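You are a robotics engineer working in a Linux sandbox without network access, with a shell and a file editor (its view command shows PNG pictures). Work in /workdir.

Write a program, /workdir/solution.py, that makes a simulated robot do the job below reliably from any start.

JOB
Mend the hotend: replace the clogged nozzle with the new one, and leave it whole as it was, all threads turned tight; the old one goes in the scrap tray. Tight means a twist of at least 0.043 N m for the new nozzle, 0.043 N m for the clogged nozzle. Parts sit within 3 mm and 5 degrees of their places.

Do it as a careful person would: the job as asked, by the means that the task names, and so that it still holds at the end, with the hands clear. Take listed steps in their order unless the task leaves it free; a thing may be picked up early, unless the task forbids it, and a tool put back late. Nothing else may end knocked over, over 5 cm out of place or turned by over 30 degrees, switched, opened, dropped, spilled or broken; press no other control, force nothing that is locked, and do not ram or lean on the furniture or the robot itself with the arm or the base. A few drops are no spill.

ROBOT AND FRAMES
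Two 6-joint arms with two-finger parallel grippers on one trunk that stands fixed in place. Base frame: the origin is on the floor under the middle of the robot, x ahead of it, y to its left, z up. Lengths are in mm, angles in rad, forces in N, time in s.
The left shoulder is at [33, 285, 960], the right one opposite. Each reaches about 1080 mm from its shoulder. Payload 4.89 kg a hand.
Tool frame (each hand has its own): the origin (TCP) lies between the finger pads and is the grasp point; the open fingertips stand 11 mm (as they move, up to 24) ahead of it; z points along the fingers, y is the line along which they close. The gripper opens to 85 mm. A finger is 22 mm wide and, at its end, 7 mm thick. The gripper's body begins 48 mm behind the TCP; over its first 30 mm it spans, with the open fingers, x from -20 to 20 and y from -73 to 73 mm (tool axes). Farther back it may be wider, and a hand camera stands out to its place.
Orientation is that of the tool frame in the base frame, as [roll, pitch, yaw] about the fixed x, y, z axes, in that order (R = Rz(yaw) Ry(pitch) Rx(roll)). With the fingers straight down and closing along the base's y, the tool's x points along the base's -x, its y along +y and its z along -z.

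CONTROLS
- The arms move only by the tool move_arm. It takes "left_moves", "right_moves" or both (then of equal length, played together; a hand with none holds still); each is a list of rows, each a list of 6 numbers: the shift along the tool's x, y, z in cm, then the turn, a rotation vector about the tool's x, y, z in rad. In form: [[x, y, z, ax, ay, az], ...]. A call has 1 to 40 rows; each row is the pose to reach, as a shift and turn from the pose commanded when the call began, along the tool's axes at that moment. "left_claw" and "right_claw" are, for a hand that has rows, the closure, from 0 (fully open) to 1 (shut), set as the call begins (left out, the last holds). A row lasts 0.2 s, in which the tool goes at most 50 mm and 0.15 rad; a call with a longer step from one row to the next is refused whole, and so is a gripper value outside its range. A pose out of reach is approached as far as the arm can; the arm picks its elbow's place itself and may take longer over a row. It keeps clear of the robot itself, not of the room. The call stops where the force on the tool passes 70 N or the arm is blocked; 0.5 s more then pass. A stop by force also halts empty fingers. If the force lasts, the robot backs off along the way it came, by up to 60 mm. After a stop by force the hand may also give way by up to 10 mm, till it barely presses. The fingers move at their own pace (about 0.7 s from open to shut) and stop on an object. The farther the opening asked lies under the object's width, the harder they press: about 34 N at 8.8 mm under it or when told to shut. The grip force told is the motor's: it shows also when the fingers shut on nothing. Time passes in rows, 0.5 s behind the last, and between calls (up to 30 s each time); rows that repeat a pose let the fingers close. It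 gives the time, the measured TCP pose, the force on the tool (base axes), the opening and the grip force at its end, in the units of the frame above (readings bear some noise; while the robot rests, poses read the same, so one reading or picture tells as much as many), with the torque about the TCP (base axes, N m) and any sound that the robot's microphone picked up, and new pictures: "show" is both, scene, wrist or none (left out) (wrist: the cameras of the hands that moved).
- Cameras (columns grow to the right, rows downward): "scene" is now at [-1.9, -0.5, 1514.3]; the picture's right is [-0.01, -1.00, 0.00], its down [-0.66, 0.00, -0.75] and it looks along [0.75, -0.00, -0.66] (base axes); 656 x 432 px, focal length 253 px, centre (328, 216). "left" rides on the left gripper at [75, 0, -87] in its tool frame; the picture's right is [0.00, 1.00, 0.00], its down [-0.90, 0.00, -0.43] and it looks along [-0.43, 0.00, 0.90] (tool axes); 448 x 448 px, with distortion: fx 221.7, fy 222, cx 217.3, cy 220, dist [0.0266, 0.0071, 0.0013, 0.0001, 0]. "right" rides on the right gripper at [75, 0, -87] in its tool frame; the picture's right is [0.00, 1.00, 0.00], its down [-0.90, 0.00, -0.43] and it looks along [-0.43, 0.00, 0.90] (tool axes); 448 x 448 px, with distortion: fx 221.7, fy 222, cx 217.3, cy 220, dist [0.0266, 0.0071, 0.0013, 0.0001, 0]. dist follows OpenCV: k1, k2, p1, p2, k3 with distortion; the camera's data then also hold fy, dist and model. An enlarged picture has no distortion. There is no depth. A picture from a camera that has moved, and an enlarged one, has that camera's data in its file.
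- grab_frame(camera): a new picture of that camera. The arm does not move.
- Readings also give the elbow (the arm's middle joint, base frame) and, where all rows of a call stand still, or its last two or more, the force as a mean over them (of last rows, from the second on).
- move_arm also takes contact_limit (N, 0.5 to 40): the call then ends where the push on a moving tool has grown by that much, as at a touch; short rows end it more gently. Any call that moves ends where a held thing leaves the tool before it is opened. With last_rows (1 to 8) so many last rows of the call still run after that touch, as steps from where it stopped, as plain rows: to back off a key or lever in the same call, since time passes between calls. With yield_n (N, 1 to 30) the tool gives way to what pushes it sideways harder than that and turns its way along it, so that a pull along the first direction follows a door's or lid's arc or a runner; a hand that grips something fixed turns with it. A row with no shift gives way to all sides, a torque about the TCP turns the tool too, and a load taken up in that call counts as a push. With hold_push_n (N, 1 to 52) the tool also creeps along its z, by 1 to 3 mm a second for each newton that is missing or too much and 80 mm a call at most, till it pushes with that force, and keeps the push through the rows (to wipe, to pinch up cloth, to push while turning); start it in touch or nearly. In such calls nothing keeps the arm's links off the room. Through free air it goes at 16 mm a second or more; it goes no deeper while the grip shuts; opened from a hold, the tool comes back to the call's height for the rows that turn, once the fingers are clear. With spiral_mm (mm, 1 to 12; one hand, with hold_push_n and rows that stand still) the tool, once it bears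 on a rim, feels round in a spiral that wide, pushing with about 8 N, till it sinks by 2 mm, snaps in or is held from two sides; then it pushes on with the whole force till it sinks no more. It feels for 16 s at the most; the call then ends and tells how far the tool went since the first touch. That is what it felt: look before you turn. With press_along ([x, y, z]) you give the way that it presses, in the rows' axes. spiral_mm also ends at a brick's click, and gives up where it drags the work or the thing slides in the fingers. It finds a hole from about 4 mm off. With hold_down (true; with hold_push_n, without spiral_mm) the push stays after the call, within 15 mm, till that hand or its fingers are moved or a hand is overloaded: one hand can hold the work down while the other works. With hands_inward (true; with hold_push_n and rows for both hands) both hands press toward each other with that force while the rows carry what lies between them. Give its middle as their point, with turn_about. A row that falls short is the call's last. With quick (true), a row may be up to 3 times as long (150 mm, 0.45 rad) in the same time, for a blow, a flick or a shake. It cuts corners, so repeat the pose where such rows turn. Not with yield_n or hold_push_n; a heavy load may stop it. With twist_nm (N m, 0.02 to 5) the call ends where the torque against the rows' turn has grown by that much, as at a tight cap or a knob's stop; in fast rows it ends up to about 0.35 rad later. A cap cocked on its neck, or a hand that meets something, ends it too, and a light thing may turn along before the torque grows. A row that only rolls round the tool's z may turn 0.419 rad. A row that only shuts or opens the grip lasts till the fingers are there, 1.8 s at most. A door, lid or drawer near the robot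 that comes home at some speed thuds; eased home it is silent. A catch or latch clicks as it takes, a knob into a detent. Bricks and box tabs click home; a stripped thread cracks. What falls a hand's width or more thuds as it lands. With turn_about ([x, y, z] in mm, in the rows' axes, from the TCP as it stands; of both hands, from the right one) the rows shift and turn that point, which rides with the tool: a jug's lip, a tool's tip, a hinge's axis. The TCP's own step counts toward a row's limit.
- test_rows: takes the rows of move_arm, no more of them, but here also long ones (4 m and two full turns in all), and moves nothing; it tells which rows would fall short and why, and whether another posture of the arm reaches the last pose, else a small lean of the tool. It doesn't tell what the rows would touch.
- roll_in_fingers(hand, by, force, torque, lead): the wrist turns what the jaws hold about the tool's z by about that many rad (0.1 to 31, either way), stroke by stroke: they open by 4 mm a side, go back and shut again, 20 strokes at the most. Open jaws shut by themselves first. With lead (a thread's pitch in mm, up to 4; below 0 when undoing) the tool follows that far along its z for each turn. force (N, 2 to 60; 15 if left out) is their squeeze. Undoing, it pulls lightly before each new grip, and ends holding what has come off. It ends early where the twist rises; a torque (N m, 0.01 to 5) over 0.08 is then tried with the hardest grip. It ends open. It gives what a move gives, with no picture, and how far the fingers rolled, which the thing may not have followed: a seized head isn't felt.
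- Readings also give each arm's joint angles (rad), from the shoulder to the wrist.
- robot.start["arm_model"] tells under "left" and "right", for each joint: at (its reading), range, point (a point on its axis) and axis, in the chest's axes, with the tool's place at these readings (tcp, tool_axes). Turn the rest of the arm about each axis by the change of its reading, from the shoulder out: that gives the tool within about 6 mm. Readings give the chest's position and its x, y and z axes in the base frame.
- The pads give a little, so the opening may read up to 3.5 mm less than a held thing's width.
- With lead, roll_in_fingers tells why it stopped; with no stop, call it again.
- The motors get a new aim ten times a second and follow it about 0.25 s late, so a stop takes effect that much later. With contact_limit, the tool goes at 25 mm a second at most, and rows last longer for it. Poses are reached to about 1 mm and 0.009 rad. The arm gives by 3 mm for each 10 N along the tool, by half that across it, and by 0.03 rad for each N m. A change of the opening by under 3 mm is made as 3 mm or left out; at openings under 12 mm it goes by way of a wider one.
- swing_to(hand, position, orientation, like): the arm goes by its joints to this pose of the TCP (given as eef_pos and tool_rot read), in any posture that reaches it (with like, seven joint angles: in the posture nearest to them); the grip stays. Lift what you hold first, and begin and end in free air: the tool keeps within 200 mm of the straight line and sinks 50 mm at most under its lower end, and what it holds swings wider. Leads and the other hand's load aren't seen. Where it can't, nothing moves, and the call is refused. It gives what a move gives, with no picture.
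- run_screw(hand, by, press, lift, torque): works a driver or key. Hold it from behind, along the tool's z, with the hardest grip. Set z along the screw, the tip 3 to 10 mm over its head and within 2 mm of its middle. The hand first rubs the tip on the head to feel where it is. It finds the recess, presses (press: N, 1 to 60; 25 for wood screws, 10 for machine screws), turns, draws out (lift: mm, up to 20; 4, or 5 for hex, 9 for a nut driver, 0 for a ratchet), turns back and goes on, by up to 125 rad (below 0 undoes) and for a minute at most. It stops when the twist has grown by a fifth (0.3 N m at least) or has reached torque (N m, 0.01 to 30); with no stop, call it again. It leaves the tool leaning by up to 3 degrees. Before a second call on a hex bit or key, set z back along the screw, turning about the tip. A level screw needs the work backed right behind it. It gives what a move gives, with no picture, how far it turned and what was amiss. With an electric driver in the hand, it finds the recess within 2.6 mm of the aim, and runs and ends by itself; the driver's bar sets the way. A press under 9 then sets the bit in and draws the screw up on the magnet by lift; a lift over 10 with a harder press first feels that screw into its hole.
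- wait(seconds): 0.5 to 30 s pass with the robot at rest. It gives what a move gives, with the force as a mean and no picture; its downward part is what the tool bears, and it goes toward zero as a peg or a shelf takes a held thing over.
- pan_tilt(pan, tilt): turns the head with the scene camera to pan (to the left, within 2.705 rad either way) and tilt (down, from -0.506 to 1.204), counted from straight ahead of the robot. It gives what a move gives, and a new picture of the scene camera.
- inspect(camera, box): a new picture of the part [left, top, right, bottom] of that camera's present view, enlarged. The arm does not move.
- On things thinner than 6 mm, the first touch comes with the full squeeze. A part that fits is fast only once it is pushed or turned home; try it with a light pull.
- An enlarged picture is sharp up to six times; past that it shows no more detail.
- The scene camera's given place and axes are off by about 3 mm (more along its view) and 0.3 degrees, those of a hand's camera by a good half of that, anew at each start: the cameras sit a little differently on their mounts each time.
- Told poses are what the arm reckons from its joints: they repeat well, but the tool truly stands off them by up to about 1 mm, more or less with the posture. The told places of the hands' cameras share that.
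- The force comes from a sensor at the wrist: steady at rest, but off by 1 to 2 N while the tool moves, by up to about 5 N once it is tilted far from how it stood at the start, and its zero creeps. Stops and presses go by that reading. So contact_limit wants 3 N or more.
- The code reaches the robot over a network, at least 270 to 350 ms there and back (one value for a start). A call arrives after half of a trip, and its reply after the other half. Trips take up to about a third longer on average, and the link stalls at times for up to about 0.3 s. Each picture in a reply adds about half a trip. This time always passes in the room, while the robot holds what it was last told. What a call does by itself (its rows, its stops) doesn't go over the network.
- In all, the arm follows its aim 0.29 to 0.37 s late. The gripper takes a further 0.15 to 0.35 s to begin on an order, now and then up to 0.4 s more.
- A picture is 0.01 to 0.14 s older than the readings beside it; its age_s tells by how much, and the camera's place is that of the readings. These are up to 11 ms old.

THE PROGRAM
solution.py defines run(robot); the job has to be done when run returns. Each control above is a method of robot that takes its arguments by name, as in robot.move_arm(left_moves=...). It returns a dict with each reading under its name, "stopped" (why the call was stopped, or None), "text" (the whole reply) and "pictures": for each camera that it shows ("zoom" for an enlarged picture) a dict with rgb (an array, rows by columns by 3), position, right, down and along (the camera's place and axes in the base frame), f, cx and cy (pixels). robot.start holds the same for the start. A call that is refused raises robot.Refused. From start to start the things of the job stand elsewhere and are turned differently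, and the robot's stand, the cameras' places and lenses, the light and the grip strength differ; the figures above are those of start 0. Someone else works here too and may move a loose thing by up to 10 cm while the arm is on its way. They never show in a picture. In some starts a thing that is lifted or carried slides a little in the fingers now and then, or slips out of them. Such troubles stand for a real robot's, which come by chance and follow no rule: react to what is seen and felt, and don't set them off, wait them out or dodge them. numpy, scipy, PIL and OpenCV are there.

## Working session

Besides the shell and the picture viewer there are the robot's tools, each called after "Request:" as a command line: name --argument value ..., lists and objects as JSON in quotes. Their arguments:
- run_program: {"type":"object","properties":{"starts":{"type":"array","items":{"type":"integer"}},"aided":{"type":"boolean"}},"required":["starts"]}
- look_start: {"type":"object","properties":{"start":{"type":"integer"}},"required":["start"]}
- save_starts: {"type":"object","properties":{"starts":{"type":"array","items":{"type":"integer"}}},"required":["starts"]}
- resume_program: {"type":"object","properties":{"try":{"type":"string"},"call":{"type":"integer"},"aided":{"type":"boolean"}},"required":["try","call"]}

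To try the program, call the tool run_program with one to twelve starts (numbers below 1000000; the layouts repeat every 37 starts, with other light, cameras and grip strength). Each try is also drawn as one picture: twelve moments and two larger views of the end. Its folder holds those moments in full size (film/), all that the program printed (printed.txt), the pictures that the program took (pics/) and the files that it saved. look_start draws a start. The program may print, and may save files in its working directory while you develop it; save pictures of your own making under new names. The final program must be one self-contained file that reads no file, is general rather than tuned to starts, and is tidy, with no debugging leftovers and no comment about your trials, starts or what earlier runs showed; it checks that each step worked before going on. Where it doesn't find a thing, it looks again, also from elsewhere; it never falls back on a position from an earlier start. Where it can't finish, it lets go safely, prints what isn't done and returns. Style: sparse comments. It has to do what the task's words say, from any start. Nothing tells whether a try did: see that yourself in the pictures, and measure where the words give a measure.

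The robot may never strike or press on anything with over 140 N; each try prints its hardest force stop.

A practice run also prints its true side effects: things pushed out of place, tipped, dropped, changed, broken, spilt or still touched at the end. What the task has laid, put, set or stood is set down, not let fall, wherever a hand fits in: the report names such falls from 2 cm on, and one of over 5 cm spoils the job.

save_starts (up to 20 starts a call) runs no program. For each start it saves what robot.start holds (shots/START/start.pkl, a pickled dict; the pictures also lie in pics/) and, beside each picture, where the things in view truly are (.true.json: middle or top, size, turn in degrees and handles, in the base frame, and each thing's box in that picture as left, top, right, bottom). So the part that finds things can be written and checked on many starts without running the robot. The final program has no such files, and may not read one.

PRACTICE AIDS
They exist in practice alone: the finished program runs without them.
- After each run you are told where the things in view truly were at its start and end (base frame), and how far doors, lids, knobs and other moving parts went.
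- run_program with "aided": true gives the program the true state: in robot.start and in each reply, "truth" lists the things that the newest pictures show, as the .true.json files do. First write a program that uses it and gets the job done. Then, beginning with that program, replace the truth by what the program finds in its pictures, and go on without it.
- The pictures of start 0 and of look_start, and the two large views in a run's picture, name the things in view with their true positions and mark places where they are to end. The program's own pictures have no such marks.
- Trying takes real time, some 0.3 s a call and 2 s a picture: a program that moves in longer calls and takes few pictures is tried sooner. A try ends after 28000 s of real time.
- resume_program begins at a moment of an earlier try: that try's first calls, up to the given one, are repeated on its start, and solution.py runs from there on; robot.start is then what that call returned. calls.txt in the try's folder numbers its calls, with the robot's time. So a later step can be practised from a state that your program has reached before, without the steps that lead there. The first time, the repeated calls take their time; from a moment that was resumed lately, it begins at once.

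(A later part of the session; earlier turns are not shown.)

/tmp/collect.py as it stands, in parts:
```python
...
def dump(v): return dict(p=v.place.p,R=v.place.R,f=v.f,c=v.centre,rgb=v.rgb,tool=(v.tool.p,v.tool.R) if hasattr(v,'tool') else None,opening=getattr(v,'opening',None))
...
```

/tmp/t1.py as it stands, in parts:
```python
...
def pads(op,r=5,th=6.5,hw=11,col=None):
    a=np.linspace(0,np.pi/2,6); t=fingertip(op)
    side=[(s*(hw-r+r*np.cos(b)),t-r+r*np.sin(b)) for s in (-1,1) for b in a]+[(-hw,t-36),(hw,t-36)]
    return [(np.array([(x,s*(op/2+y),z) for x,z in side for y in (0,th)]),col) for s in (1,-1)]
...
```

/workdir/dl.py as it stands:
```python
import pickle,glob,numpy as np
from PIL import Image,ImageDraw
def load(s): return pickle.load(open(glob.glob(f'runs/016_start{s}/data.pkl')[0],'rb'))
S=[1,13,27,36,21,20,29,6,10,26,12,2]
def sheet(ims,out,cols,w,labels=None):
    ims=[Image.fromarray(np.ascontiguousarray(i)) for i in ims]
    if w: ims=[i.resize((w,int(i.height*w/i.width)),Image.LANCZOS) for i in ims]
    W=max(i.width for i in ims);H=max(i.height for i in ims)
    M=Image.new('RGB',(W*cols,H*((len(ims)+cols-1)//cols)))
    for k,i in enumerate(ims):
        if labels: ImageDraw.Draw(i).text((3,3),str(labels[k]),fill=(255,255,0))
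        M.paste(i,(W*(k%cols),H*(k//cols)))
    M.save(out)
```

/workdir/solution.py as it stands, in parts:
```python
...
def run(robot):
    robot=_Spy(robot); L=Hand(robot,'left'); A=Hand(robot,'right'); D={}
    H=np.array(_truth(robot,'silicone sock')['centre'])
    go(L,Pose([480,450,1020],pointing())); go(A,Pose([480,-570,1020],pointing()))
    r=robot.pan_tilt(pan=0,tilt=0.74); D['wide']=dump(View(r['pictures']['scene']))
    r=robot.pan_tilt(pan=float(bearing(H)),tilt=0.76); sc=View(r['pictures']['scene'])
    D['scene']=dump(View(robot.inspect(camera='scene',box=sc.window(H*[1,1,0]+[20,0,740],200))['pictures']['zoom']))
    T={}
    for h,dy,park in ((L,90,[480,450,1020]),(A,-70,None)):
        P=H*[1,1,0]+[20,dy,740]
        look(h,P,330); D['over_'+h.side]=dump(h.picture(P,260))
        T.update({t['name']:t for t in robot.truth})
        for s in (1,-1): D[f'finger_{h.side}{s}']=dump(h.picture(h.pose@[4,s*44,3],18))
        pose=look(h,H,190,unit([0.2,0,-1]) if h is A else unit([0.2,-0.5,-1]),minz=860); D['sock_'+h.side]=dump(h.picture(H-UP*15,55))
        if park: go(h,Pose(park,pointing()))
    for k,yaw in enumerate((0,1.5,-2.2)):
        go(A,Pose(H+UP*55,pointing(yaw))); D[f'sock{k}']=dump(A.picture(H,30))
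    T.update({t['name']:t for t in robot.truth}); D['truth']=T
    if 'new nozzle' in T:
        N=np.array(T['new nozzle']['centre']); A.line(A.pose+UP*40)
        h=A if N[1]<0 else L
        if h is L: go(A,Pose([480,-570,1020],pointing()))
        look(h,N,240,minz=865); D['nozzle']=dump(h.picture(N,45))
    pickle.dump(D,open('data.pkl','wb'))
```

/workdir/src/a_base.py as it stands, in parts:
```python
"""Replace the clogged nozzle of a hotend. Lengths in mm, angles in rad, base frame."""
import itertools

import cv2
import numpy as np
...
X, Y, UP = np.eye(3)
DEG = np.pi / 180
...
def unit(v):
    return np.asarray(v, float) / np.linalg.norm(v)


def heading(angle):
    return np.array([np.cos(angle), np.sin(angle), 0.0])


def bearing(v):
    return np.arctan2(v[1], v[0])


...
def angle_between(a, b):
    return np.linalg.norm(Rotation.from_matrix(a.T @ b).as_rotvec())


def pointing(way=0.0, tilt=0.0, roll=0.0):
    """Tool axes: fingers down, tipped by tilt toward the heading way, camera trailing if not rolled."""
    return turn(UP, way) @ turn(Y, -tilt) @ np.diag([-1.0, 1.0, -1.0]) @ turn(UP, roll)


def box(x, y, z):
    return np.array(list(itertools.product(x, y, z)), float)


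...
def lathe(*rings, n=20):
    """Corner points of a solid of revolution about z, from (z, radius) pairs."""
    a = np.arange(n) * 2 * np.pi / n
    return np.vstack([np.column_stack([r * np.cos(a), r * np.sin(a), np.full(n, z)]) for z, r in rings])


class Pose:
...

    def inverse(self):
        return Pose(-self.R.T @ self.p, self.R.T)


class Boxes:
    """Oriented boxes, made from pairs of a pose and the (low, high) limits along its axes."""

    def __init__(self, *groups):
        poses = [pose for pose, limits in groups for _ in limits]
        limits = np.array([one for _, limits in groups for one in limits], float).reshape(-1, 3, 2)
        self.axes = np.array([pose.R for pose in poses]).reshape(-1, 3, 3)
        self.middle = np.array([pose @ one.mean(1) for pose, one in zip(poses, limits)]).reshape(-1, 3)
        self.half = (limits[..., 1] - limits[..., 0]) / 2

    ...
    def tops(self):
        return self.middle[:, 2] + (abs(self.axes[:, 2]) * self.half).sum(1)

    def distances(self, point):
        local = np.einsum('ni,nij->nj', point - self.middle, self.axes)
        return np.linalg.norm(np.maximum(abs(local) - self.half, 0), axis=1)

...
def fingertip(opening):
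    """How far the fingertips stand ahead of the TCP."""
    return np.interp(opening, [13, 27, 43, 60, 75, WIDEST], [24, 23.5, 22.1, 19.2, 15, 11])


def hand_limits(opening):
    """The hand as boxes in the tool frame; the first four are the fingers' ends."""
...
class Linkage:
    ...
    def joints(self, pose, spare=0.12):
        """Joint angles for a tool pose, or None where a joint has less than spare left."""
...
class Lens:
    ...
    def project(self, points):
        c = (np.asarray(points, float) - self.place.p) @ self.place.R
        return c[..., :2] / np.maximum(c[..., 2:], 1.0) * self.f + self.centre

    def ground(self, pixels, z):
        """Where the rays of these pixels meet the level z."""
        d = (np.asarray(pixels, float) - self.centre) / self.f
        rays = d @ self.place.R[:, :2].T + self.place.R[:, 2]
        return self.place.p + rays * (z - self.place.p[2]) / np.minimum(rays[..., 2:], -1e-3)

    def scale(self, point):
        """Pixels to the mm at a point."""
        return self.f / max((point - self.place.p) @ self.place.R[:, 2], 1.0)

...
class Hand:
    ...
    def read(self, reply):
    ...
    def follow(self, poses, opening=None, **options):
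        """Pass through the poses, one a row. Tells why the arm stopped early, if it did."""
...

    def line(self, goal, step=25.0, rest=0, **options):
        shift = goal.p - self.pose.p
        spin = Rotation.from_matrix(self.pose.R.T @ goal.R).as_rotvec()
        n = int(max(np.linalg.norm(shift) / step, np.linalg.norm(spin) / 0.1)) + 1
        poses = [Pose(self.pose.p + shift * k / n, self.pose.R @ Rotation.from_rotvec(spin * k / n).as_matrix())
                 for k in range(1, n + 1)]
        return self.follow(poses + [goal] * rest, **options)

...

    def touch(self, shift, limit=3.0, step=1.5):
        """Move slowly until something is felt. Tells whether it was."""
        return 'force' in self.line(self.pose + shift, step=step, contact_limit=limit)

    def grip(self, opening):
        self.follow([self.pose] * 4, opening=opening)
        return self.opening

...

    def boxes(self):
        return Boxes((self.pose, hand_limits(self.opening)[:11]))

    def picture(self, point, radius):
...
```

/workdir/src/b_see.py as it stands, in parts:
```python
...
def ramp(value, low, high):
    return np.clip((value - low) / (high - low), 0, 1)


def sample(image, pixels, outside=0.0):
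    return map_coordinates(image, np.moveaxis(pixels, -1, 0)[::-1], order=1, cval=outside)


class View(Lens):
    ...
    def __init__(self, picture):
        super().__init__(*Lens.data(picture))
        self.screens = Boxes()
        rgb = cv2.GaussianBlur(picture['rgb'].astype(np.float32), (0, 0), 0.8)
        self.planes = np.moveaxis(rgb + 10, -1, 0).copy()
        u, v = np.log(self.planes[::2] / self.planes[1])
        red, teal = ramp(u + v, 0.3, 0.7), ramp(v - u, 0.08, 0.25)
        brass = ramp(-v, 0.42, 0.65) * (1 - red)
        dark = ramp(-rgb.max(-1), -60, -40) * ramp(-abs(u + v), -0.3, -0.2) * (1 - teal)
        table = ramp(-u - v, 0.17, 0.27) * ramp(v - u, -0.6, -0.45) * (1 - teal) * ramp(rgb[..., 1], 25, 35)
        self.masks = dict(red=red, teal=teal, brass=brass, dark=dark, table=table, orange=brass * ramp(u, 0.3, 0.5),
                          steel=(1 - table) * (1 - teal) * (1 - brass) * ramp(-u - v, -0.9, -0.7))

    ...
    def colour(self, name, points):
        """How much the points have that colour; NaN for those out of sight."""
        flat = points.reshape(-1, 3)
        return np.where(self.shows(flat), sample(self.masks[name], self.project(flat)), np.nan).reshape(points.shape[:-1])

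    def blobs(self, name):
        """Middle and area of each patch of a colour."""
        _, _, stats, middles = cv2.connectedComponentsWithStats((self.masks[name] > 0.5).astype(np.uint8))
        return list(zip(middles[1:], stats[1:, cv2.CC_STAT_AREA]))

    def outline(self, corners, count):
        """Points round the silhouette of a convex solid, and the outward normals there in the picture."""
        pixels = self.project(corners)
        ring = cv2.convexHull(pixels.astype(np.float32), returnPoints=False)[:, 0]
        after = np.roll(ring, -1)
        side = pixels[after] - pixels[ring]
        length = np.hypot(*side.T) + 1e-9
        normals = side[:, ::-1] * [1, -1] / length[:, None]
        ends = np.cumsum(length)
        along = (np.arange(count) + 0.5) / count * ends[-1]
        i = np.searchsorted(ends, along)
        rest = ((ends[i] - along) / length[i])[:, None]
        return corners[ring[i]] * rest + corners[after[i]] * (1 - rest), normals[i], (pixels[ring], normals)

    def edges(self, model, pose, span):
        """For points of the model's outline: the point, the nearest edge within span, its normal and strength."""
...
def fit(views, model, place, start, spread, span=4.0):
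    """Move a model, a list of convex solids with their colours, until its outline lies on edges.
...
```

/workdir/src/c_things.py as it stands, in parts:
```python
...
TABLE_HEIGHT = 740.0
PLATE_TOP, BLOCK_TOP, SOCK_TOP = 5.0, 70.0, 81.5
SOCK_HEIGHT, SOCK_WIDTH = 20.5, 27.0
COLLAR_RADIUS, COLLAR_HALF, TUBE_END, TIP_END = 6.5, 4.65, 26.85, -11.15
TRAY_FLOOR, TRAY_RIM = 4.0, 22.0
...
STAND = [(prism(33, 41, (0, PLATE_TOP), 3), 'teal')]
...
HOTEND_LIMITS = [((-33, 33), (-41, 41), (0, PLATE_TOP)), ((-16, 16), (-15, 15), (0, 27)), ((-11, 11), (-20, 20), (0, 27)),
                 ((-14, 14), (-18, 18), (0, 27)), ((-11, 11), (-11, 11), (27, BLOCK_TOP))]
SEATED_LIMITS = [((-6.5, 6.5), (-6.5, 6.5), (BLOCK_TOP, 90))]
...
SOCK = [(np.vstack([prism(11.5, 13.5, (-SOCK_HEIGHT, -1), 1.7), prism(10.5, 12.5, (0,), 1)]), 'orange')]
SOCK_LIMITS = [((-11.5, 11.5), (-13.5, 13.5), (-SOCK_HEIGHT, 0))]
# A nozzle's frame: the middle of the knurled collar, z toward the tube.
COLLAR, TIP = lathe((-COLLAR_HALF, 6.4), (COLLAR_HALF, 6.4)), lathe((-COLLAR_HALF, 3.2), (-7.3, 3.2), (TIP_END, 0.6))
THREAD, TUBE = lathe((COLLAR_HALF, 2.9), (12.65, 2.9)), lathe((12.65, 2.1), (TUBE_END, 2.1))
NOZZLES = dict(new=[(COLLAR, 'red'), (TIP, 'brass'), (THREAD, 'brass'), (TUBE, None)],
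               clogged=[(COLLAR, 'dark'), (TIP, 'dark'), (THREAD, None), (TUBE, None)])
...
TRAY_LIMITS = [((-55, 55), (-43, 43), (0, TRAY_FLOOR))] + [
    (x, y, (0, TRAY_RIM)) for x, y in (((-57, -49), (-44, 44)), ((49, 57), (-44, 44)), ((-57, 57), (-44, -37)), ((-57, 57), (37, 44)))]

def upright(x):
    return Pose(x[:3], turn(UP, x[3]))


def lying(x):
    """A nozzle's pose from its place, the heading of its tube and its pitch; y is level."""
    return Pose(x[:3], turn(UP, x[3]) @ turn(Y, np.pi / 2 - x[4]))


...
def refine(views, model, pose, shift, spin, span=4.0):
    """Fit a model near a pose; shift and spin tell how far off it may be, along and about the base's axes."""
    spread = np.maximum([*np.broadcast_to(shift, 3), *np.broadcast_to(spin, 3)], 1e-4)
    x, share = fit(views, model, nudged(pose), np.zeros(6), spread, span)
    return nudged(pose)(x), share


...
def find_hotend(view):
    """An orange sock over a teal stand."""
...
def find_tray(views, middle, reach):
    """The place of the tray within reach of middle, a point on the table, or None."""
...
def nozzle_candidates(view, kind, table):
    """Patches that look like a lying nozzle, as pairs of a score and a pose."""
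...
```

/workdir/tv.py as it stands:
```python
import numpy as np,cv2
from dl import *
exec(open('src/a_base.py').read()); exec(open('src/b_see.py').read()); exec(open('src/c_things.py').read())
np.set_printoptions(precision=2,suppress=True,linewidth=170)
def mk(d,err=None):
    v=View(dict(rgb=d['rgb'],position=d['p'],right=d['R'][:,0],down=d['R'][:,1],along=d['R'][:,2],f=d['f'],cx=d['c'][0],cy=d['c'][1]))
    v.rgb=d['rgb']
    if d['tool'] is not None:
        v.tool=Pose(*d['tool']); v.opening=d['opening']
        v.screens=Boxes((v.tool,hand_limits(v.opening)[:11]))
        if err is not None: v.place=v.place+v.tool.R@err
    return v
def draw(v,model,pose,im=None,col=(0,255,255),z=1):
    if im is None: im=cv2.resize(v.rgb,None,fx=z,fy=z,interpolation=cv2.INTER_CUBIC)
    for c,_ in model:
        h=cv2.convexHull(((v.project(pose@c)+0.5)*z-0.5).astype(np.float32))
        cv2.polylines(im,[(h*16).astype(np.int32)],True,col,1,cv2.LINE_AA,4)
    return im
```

View /tmp/m.png

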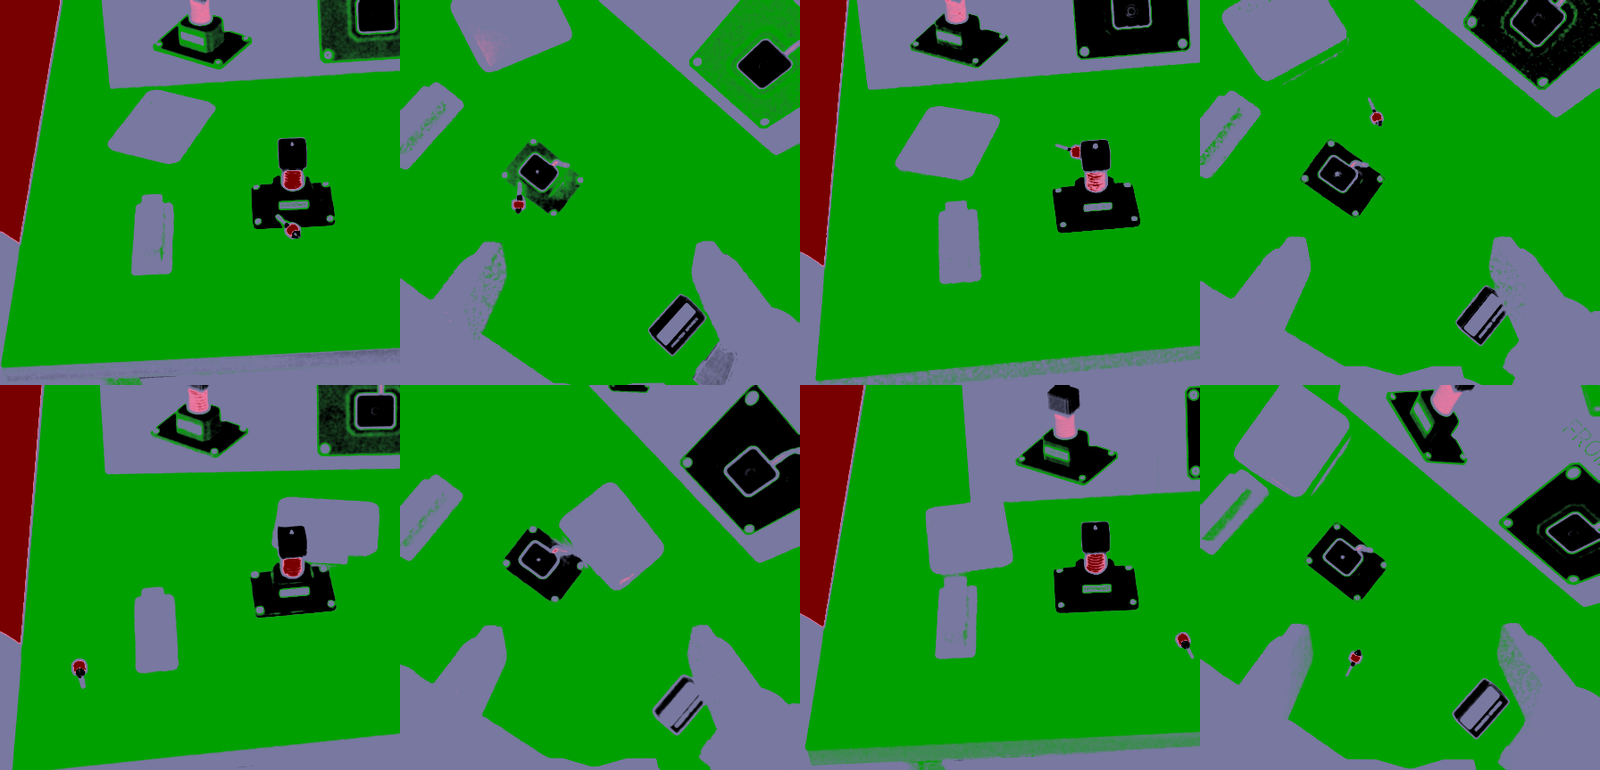

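View /tmp/m2.png

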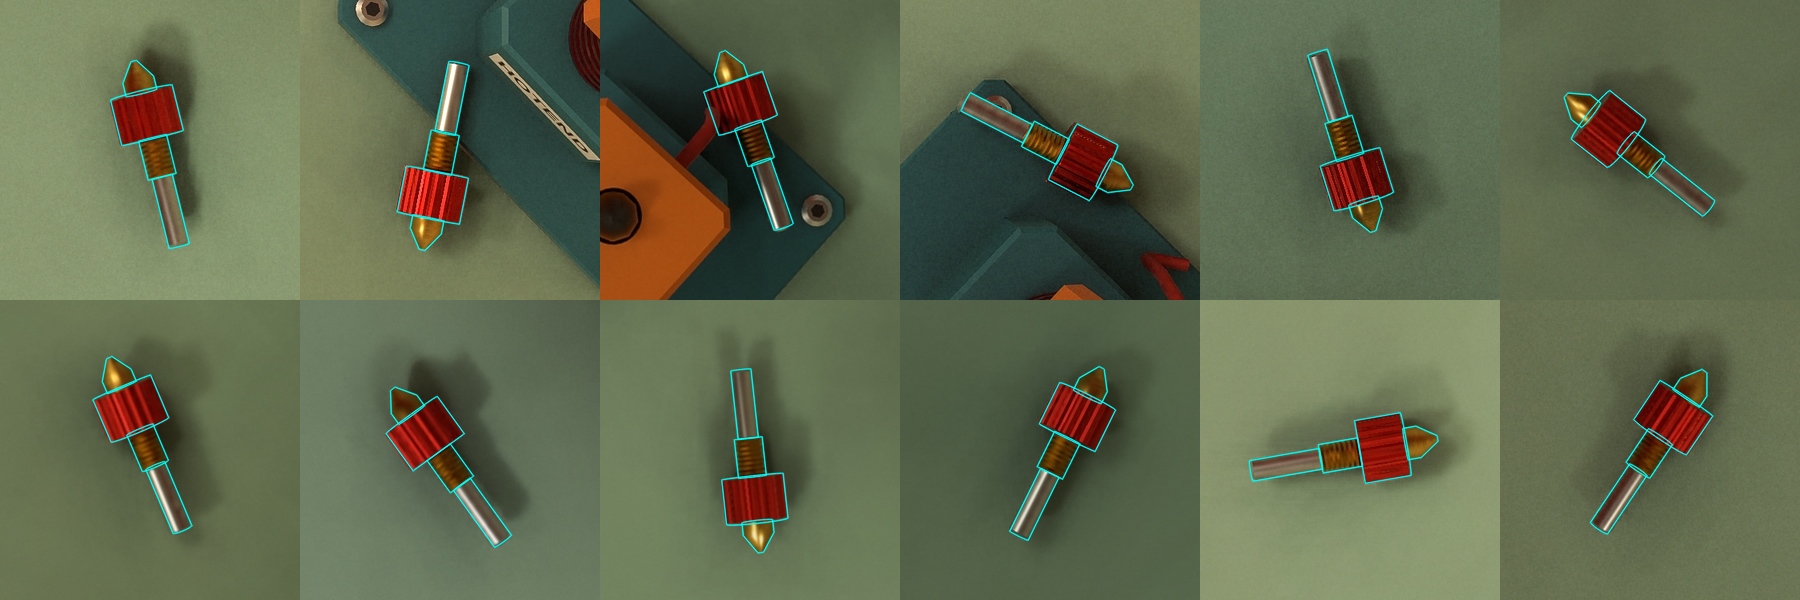

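```bash
cd /workdir && python3 - <<'E'
s=open('src/b_see.py').read()
s=s.replace("""        red, teal = ramp(u + v, 0.3, 0.7), ramp(v - u, 0.08, 0.25)
""","""        greenish = (abs(u + v + 0.37) < 0.12) & (abs(v - u + 0.22) < 0.25) & (rgb[..., 1] > 60)
        cast = np.median(np.append((v - u + 0.17)[greenish], np.zeros(3000))) / 2
        u, v = u + cast, v - cast
        red, teal = ramp(u + v, 0.3, 0.7), ramp(v - u, 0.0, 0.14) * ramp(-u, 0.1, 0.2)
""").replace("ramp(v - u, -0.6, -0.45)","ramp(v - u, -0.5, -0.38)")
open('src/b_see.py','w').write(s)
E
cat > /tmp/t6.py <<'E'
import sys,time; sys.path.insert(0,'/workdir')
from tv import *
from scipy.optimize import least_squares
err=pickle.load(open('/tmp/err.pkl','rb'))
R=[]
for s in S:
    if s in (27,36): continue
    D=load(s); T=D['truth']; N=np.array(T['new nozzle']['centre'])
    v=mk(D['nozzle'],err[s,'right' if N[1]<0 else 'left'])
    a,p=max(nozzle_candidates(v,'new',740),key=lambda c:c[0])
    x,q=fit([v],NOZZLES['new'],lying,[*p.p,bearing(p.R[:,2]),0],[5,5,.05,.3,.002]); P=lying(x)
    loc,e,n,w=v.edges(NOZZLES['new'],P,0.8); r=((e-v.project(P@loc))*n).sum(1)/v.scale(P.p)
    ax=unit(v.project(P@UP)-v.project(P.p)); c=n@ax; z=loc[:,2]
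    m=lambda k:np.median(r[k&(w[:,0]>.5)]) if (k&(w[:,0]>.5)).any() else np.nan
    R.append([m((abs(z)<4.5)&(abs(c)<.3)),m((abs(z)<4.7)&(c>.9)),m((abs(z)<4.7)&(c<-.9)),m((z>5)&(z<12)&(abs(c)<.3)),m((z>13)&(abs(c)<.3)),m((z>26)&(c>.9)),m((z<-5)&(z>-7.2)),m((z<-7.4))])
print('collar r, +end, -end, thread r, tube r, tube end, tip r, cone'); print(np.nanmean(R,0),np.nanstd(R,0))
ims=[]
for s in (13,6):
    D=load(s); ims+=[(v.masks['table'][:432,:448,None]*[0,160,0]+v.masks['steel'][:432,:448,None]*[120,120,160]+v.masks['red'][:432,:448,None]*[120,0,0]).clip(0,255).astype(np.uint8) for v in (mk(D['wide']),mk(D['over_right']),mk(D['sock_right']))]
sheet(ims,'/tmp/m.png',6,300)
E
python3 /tmp/t6.py
```

```text
collar r, +end, -end, thread r, tube r, tube end, tip r, cone
[-0.05 -0.32 -0.46 -0.22 -0.21 -0.33 -0.02 -0.06] [0.06 0.17 0.17 0.06 0.16 0.23 0.04 0.02]
```

View /tmp/m.png

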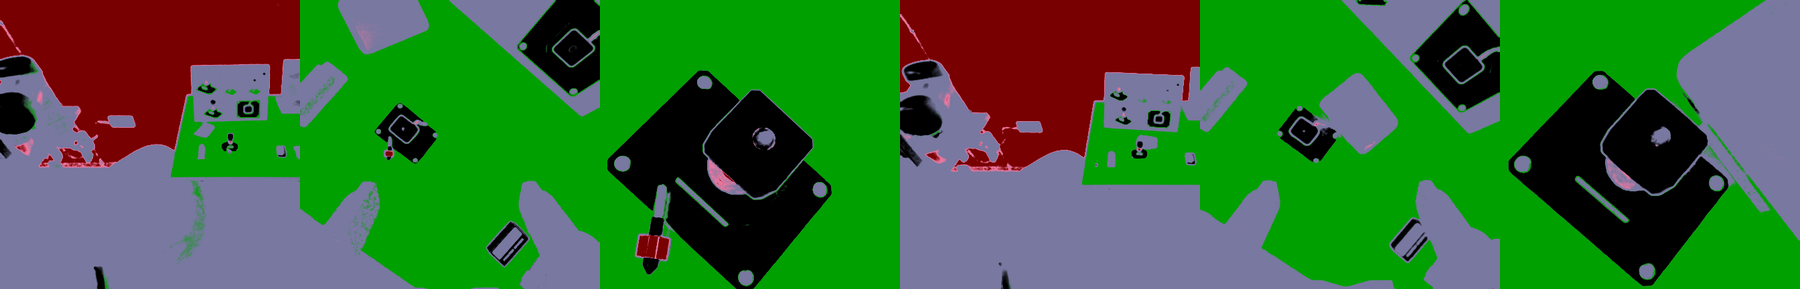

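```bash
cd /workdir && python3 - <<'E'
s=open('src/c_things.py').read()
s=s.replace("= 6.5, 4.65, 26.85, -11.15","= 6.5, 4.3, 26.5, -11.1").replace("6.4), (COLLAR_HALF, 6.4)","6.35), (COLLAR_HALF, 6.35)")
s=s.replace("(COLLAR_HALF, 2.9), (12.65, 2.9)), lathe((12.65, 2.1), (TUBE_END, 2.1))","(COLLAR_HALF, 2.7), (12.6, 2.7)), lathe((12.6, 1.95), (TUBE_END, 1.95))")
s=s.replace('''def upright(x):''','''def pads(opening):
    """The inner parts of the finger pads, with their rounded ends."""
    tip, arc = fingertip(opening), np.linspace(0, np.pi / 2, 6)
    side = [(s * (6 + 5 * np.cos(a)), tip - 5 + 5 * np.sin(a)) for s in (-1, 1) for a in arc] + [(-11, tip - 36), (11, tip - 36)]
    return [(np.array([(x, s * (opening / 2 + y), z) for x, z in side for y in (0.3, 20)]), None) for s in (1, -1)]


def upright(x):''')
s+='''def fit_nozzle(views, kind, guess, floor):
    """The pose of a nozzle that lies near the guess, either way round, and how well it fits."""
    way = bearing(guess.R[:, 2])
    fits = [fit(views, NOZZLES[kind], lying, [*guess.p[:2], floor + COLLAR_RADIUS, way + flip, 0], [5, 5, 0.7, 0.3, 0.06])
            for flip in (0, np.pi)]
    x, share = max(fits, key=lambda pair: pair[1])
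    return lying(x), share


def sock_candidates(view, table):
    """Orange patches of the sock's size, as pairs of how well it fits and its pose."""
    found = []
    for middle, area in view.blobs('orange'):
        point = view.ground(middle, table + SOCK_HEIGHT / 2)
        if 350 < area / view.scale(point) ** 2 < 1300:
            for yaw in np.arange(4) * np.pi / 4:
                x, share = fit([view], SOCK, upright, [*point[:2], table + SOCK_HEIGHT, yaw], [5, 5, 0.7, 0.5], 5)
                found.append((share, upright(x)))
    return found


'''
open('src/c_things.py','w').write(s)

s=open('src/a_base.py').read()
s=s.replace('''    def inverse(self):
        return Pose(-self.R.T @ self.p, self.R.T)
''','''    def inverse(self):
        return Pose(-self.R.T @ self.p, self.R.T)

    def apart(self, other):
        return np.linalg.norm(self.p - other.p), angle_between(self.R, other.R)

    def steps(self, goal, length, angle):
        """Even steps from here to the goal, no longer than length and angle."""
        spin = Rotation.from_matrix(self.R.T @ goal.R).as_rotvec()
        n = int(max(np.divide(self.apart(goal), (length, angle)))) + 1
        return [Pose(self.p + (goal.p - self.p) * k / n, self.R @ Rotation.from_rotvec(spin * k / n).as_matrix())
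                for k in range(1, n + 1)]
''')
a=s.index("    def line(self"); b=s.index("    def touch(")
s=s[:a]+'''    def line(self, goal, step=20.0, **options):
        return self.follow(self.pose.steps(goal, step, 0.1), **options)

    def settle(self, goal):
        for _ in range(3):
            distance, angle = self.pose.apart(goal)
            if distance < 0.4 and angle < 0.006:
                break
            self.follow(self.pose.steps(goal, 4, 0.03) + [goal], contact_limit=8)

'''+s[b:]
s=s.replace("return np.linalg.norm(Rotation.from_matrix(a.T @ b).as_rotvec())","return np.arccos(np.clip(((a * b).sum() - 1) / 2, -1, 1))")
s=s.replace('''    def boxes(self):
        return Boxes((self.pose, hand_limits(self.opening)[:11]))
''','''    def limits(self, opening=None):
        return hand_limits(opening or self.opening) + ([self.load.limits] if self.load else [])

    def boxes(self):
        """The gripper, without its camera and the wrist."""
        return Boxes((self.pose, hand_limits(self.opening)[:11]))
''')
s=s.replace("self.follow([self.pose] * 4, opening=opening)","self.follow([self.pose] * 3, opening=opening)")
s=s.replace("import itertools\n","import itertools\nfrom collections import namedtuple\n")
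open('src/a_base.py','w').write(s)

s=open('src/b_see.py').read()
s=s.replace('''    def outline(self''','''    def bare(self, points):
        """Which of the points lie in front of the open table top."""
        _, labels, stats, _ = cv2.connectedComponentsWithStats(cv2.erode((self.masks['table'] > 0.5).astype(np.uint8), None))
        large = (stats[:, cv2.CC_STAT_AREA] > labels.size / 200) & (np.arange(len(stats)) > 0)
        return sample(cv2.dilate(large[labels].astype(np.float32), None), self.project(points)) > 0.5

    def outline(self''')
open('src/b_see.py','w').write(s)
E
cat > src/d_plan.py <<'E'
# ---------------------------------------------------------------- planning

Load = namedtuple('Load', 'limits rests release')
Load.__doc__ = """A held thing: its box in the tool frame, tool poses that set it down on the origin, the opening that frees it."""

Pinch = namedtuple('Pinch', 'along tilt roll opening')
Pinch.__doc__ = """A way to take a lying nozzle: how far from the collar, the lean toward its tube, the roll, the opening."""

# Leaning by 45 degrees, a quarter turn of the hand stands the nozzle on its tube.
FOR_INSERTION = [Pinch(0, 45 * DEG, np.pi, opening) for opening in (27, 21)]
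FOR_CARRYING = [Pinch(along, tilt * DEG, roll, opening)
                for along, opening in ((0, 27), (0, 20), (20, 18), (25, 13), (28, 12))
                for tilt in (0, 15, -15, 30, -30, 45, -45, 55, -55) for roll in (0, np.pi)]


def pinch_pose(pinch, nozzle, floor):
    """The tool pose for a pinch, the pads 1 mm over the floor; None if a pinch of the tube would catch the collar."""
    way = bearing(nozzle.R[:, 2])
    R, tip = pointing(way, pinch.tilt, pinch.roll), fingertip(0)
    tool = Pose([*nozzle.p[:2], floor + 1 + 11 * abs(R[2, 0]) + tip * abs(R[2, 2])], R)

    def between_pads(tool, points):
        local = tool.inverse() @ points
        return (abs(local[:, 0]) < 11) & (local[:, 2] < tip)

    run = np.arange(-45, 45, 0.25)
    axis = [*nozzle.p[:2], floor + COLLAR_RADIUS] + run[:, None] * heading(way)
    tool = tool + heading(way) * (pinch.along - run[between_pads(tool, axis)].mean())
    if pinch.along and between_pads(tool, nozzle @ box(np.arange(-7, 8), [0], [COLLAR_HALF + 2])).any():
        return None
    return tool


def clearance(obstacles, pose, limits, floor=-np.inf):
    """The least gap of a hand to the obstacles; its fingers and load may reach down to the floor."""
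    near = obstacles[obstacles.distances(pose @ [0, 0, -110]) < 250]
    gaps = near.gaps(pose, limits)
    gaps[np.ix_(near.tops() < floor + 0.5, [0, 1, 2, 3, *range(13, len(limits))])] = np.inf
    return gaps.min(initial=60)


def workable(hand, obstacles, pose, opening, floor, margin, rise=40):
    """Whether the hand can come straight down to the pose."""
    return (all(hand.linkage.joints(pose + UP * z) is not None for z in (0, rise))
            and all(clearance(obstacles, pose + UP * z, hand.limits(opening), floor) > margin for z in (0, rise / 2, rise)))


def route(hand, obstacles, goal, opening):
    """Rows that take the hand to the goal, rising and drawing back as far as the obstacles call for; or None."""
    linkage, start, end = hand.linkage, hand.pose, hand.linkage.joints(goal, 0.05)
    if end is None:
        return None
    limits = hand.limits(max(opening, hand.opening))
    at_start, at_goal = (min(clearance(obstacles, pose, limits), 25) for pose in (start, goal))
    direct = [start] + [linkage.pose(hand.q + (end - hand.q) * s) for s in np.linspace(0, 1, 17)[1:-1]] + [goal]
    for height, back in sorted(itertools.product((0, 110, 150, 200, 270), (0, 70, 150)), key=sum):
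        keys = [pose + UP * max(TABLE_HEIGHT + height - pose.p[2], 0) - heading(bearing(pose.p - linkage.base)) * back
                for pose in direct]
        fine = [pose for a, b in zip([start] + keys, keys + [goal]) for pose in a.steps(b, 6, 0.02)]
        rows, q = [start], hand.q
        for pose in fine:
            gone, left = np.dot(pose.apart(start), (1, 100)), np.dot(pose.apart(goal), (1, 100))
            if max(np.divide(pose.apart(rows[-1]), (np.clip(min(gone, left) / 2, 8, 36), 0.1))) < 1:
                continue
            q, before = linkage.joints(pose, 0.0), q
            wanted = min(20, 0.8 * at_start - 1 + gone / 8, 0.8 * at_goal - 1 + left / 8)
            if q is None or abs(q - before).max() > 0.6 or clearance(obstacles, pose, limits) < wanted:
                break
            rows.append(pose)
        else:
            return rows[1:] + [goal, goal]
    return None


class Bench:
    """What is known of the table top."""

    def __init__(self, hotend):
        self.hotend, self.sock, self.tray = hotend, hotend + UP * SOCK_TOP, None
        self.seated = True
        self.clutter = Boxes()
        self.cells, self.room = np.empty((0, 3)), np.empty(0)

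    @property
    def level(self):
        return self.hotend.p[2]

    def things(self, without=''):
        groups = dict(hotend=(self.hotend, HOTEND_LIMITS), sock=(self.sock, SOCK_LIMITS), tray=(self.tray, TRAY_LIMITS),
                      nozzle=(self.seated and self.hotend, SEATED_LIMITS))
        return Boxes(*[group for name, group in groups.items() if group[0] and name not in without])

    def obstacles(self, without='', clear_of=()):
        """Everything on the table, and the table; low clutter at the points clear_of is the thing to be taken."""
        clutter = self.clutter
        for point in clear_of:
            clutter = clutter[(clutter.distances(point) > 14) | (clutter.tops() > self.level + 35)]
        table = Boxes((Pose(self.hotend.p, np.eye(3)), [((-300, 600), (-900, 500), (-60, 0))]))
        return self.things(without) + clutter + table

    def floor(self, point):
        """The height of what a thing at that point lies on."""
        things = self.things('sock nozzle')
        low = things[things.tops() < self.level + 8]
        return low.tops()[low.distances([*point[:2], self.level + 1]) < 3].max(initial=self.level)

    def carve(self, views):
        """Map the room on the table, and box in whatever else hides the table top from all the views."""
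        cell, heights = 7.0, np.array([4, 9, 15, 22, 30, 38, 47, 58, 72, 90, 120, 170, 300])
        grid = self.hotend.p + np.stack(np.meshgrid(np.arange(-330, 430, cell), np.arange(-450, 450, cell), [0], indexing='ij'), -1)[:, :, 0]
        bare = np.any([view.bare(grid) for view in views], axis=0)
        shown = np.any([np.isfinite(view.colour('table', grid)) for view in views], axis=0)
        things = self.things()
        known = np.array([things.distances(point + UP).min() < 10 for point in grid[~bare]])
        taken = shown & ~bare & cv2.erode(np.maximum.accumulate(bare, 0).astype(np.uint8), None, iterations=2).astype(bool)
        taken[~bare] &= ~known
        edge = taken & (cv2.distanceTransform(taken.astype(np.uint8), cv2.DIST_L1, 3) < 6)
        above = grid[edge][:, None] + heights[:, None] * UP
        clear = np.any([view.bare(above) for view in views], axis=0) | (heights == heights[-1])
        self.clutter = Boxes(*[(Pose(point, np.eye(3)), [((-5, 5), (-5, 5), (0, height))])
                               for point, height in zip(grid[edge], heights[clear.argmax(1)])])
        room = cv2.distanceTransform(np.pad(bare, 1).astype(np.uint8), cv2.DIST_L2, 5)[1:-1, 1:-1] * cell
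        self.cells, self.room = grid[::3, ::3].reshape(-1, 3), room[::3, ::3].ravel()

    def spots(self, near, shun=()):
        """Free places on the table, the better first: roomy, near a point and far from the points to shun."""
        things = self.things()
        cells, room = self.cells[self.room > 30], self.room[self.room > 30]
        room = np.minimum(room, [things.distances(cell + UP).min() for cell in cells])
        cost = np.linalg.norm(cells - near, axis=1) - 4 * np.minimum(room, 70)
        for point in shun:
            cost += 3 * np.maximum(130 - np.linalg.norm(cells - point, axis=1), 0)
        return [cells[i] for i in np.argsort(cost) if room[i] > 30][:12]


E
cat > /tmp/t7.py <<'E'
import sys,time; sys.path.insert(0,'/workdir')
from tv import *
exec(open('src/d_plan.py').read())
err=pickle.load(open('/tmp/err.pkl','rb'))
ims=[];B={}
for s in S:
    D=load(s); T=D['truth']; H=np.array(T['silicone sock']['centre'])*[1,1,0]+[0,0,740]
    w=mk(D['wide']); sc=mk(D['scene']); vl=mk(D['over_left'],err[s,'left']); vr=mk(D['over_right'],err[s,'right'])
    h2,q=refine([sc],STAND+[(SOCK[0][0]+UP*SOCK_TOP,'orange')],find_hotend(sc),(10,10,0),(0,0,.2),8)
    for v in (w,sc): v.place=v.place+(H-h2.p)
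    b=Bench(Pose(H,np.eye(3))); vs=[w,sc,vl,vr]
    for v in vs: v.screens=v.screens+b.things()
    b.tray=find_tray(vs[1:],H+[60,0,0],240)
    for v in vs: v.screens=v.screens+b.things()
    t0=time.time(); b.carve(vs); N=np.array(T['new nozzle']['centre']); sp=b.spots(H+[-90,-90,0],[N]); print(s,len(b.clutter.half),round(time.time()-t0,2),sp[0]-H,end='; ')
    im=np.full((440,450,3),255,np.uint8); px=lambda p:np.stack([225-(p[...,1]-H[1])/2,250-(p[...,0]-H[0])/2],-1)
    for c,r in zip(b.cells,b.room):
        if r>0: cv2.circle(im,tuple(px(c).astype(int)),1,(0,200,0),-1)
    bx=b.clutter+b.things()
    for a,m,h,t in sorted(zip(bx.axes,bx.middle,bx.half,bx.tops()),key=lambda c:c[3]):
        col=cv2.applyColorMap(np.uint8([[min(255,(t-740)*2.5)]]),cv2.COLORMAP_JET)[0,0][::-1]
        cv2.fillConvexPoly(im,cv2.convexHull(px(m+(box((-1,1),(-1,1),[0])*h)@a.T).astype(np.int32)),col.tolist())
    cv2.circle(im,tuple(px(N).astype(int)),10,(255,0,255),1); cv2.circle(im,tuple(px(sp[0]).astype(int)),7,(255,128,0),-1)
    ims.append(im); B[s]=b
sheet(ims,'/tmp/m.png',4,0,S); pickle.dump(B,open('/tmp/B.pkl','wb'))
E
python3 /tmp/t7.py
```

```text
1 1588 0.3 [-99. -93.   0.]; 13 1131 0.27 [ -99. -114.    0.]; 27 1162 0.26 [-99. -93.   0.]; 36 1007 0.26 [-99. -93.   0.]; 21 1130 0.28 [-99. -93.   0.]; 20 1036 0.26 [-120.  -93.    0.]; 29 1235 0.29 [-120. -177.    0.]; 6 1211 0.29 [-99. -93.   0.]; 10 1109 0.24 [-99. -93.   0.]; 26 1075 0.26 [  27. -135.    0.]; 12 1369 0.25 [-78. -93.   0.]; 2 1074 0.26 [-99. -93.   0.]; 
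```

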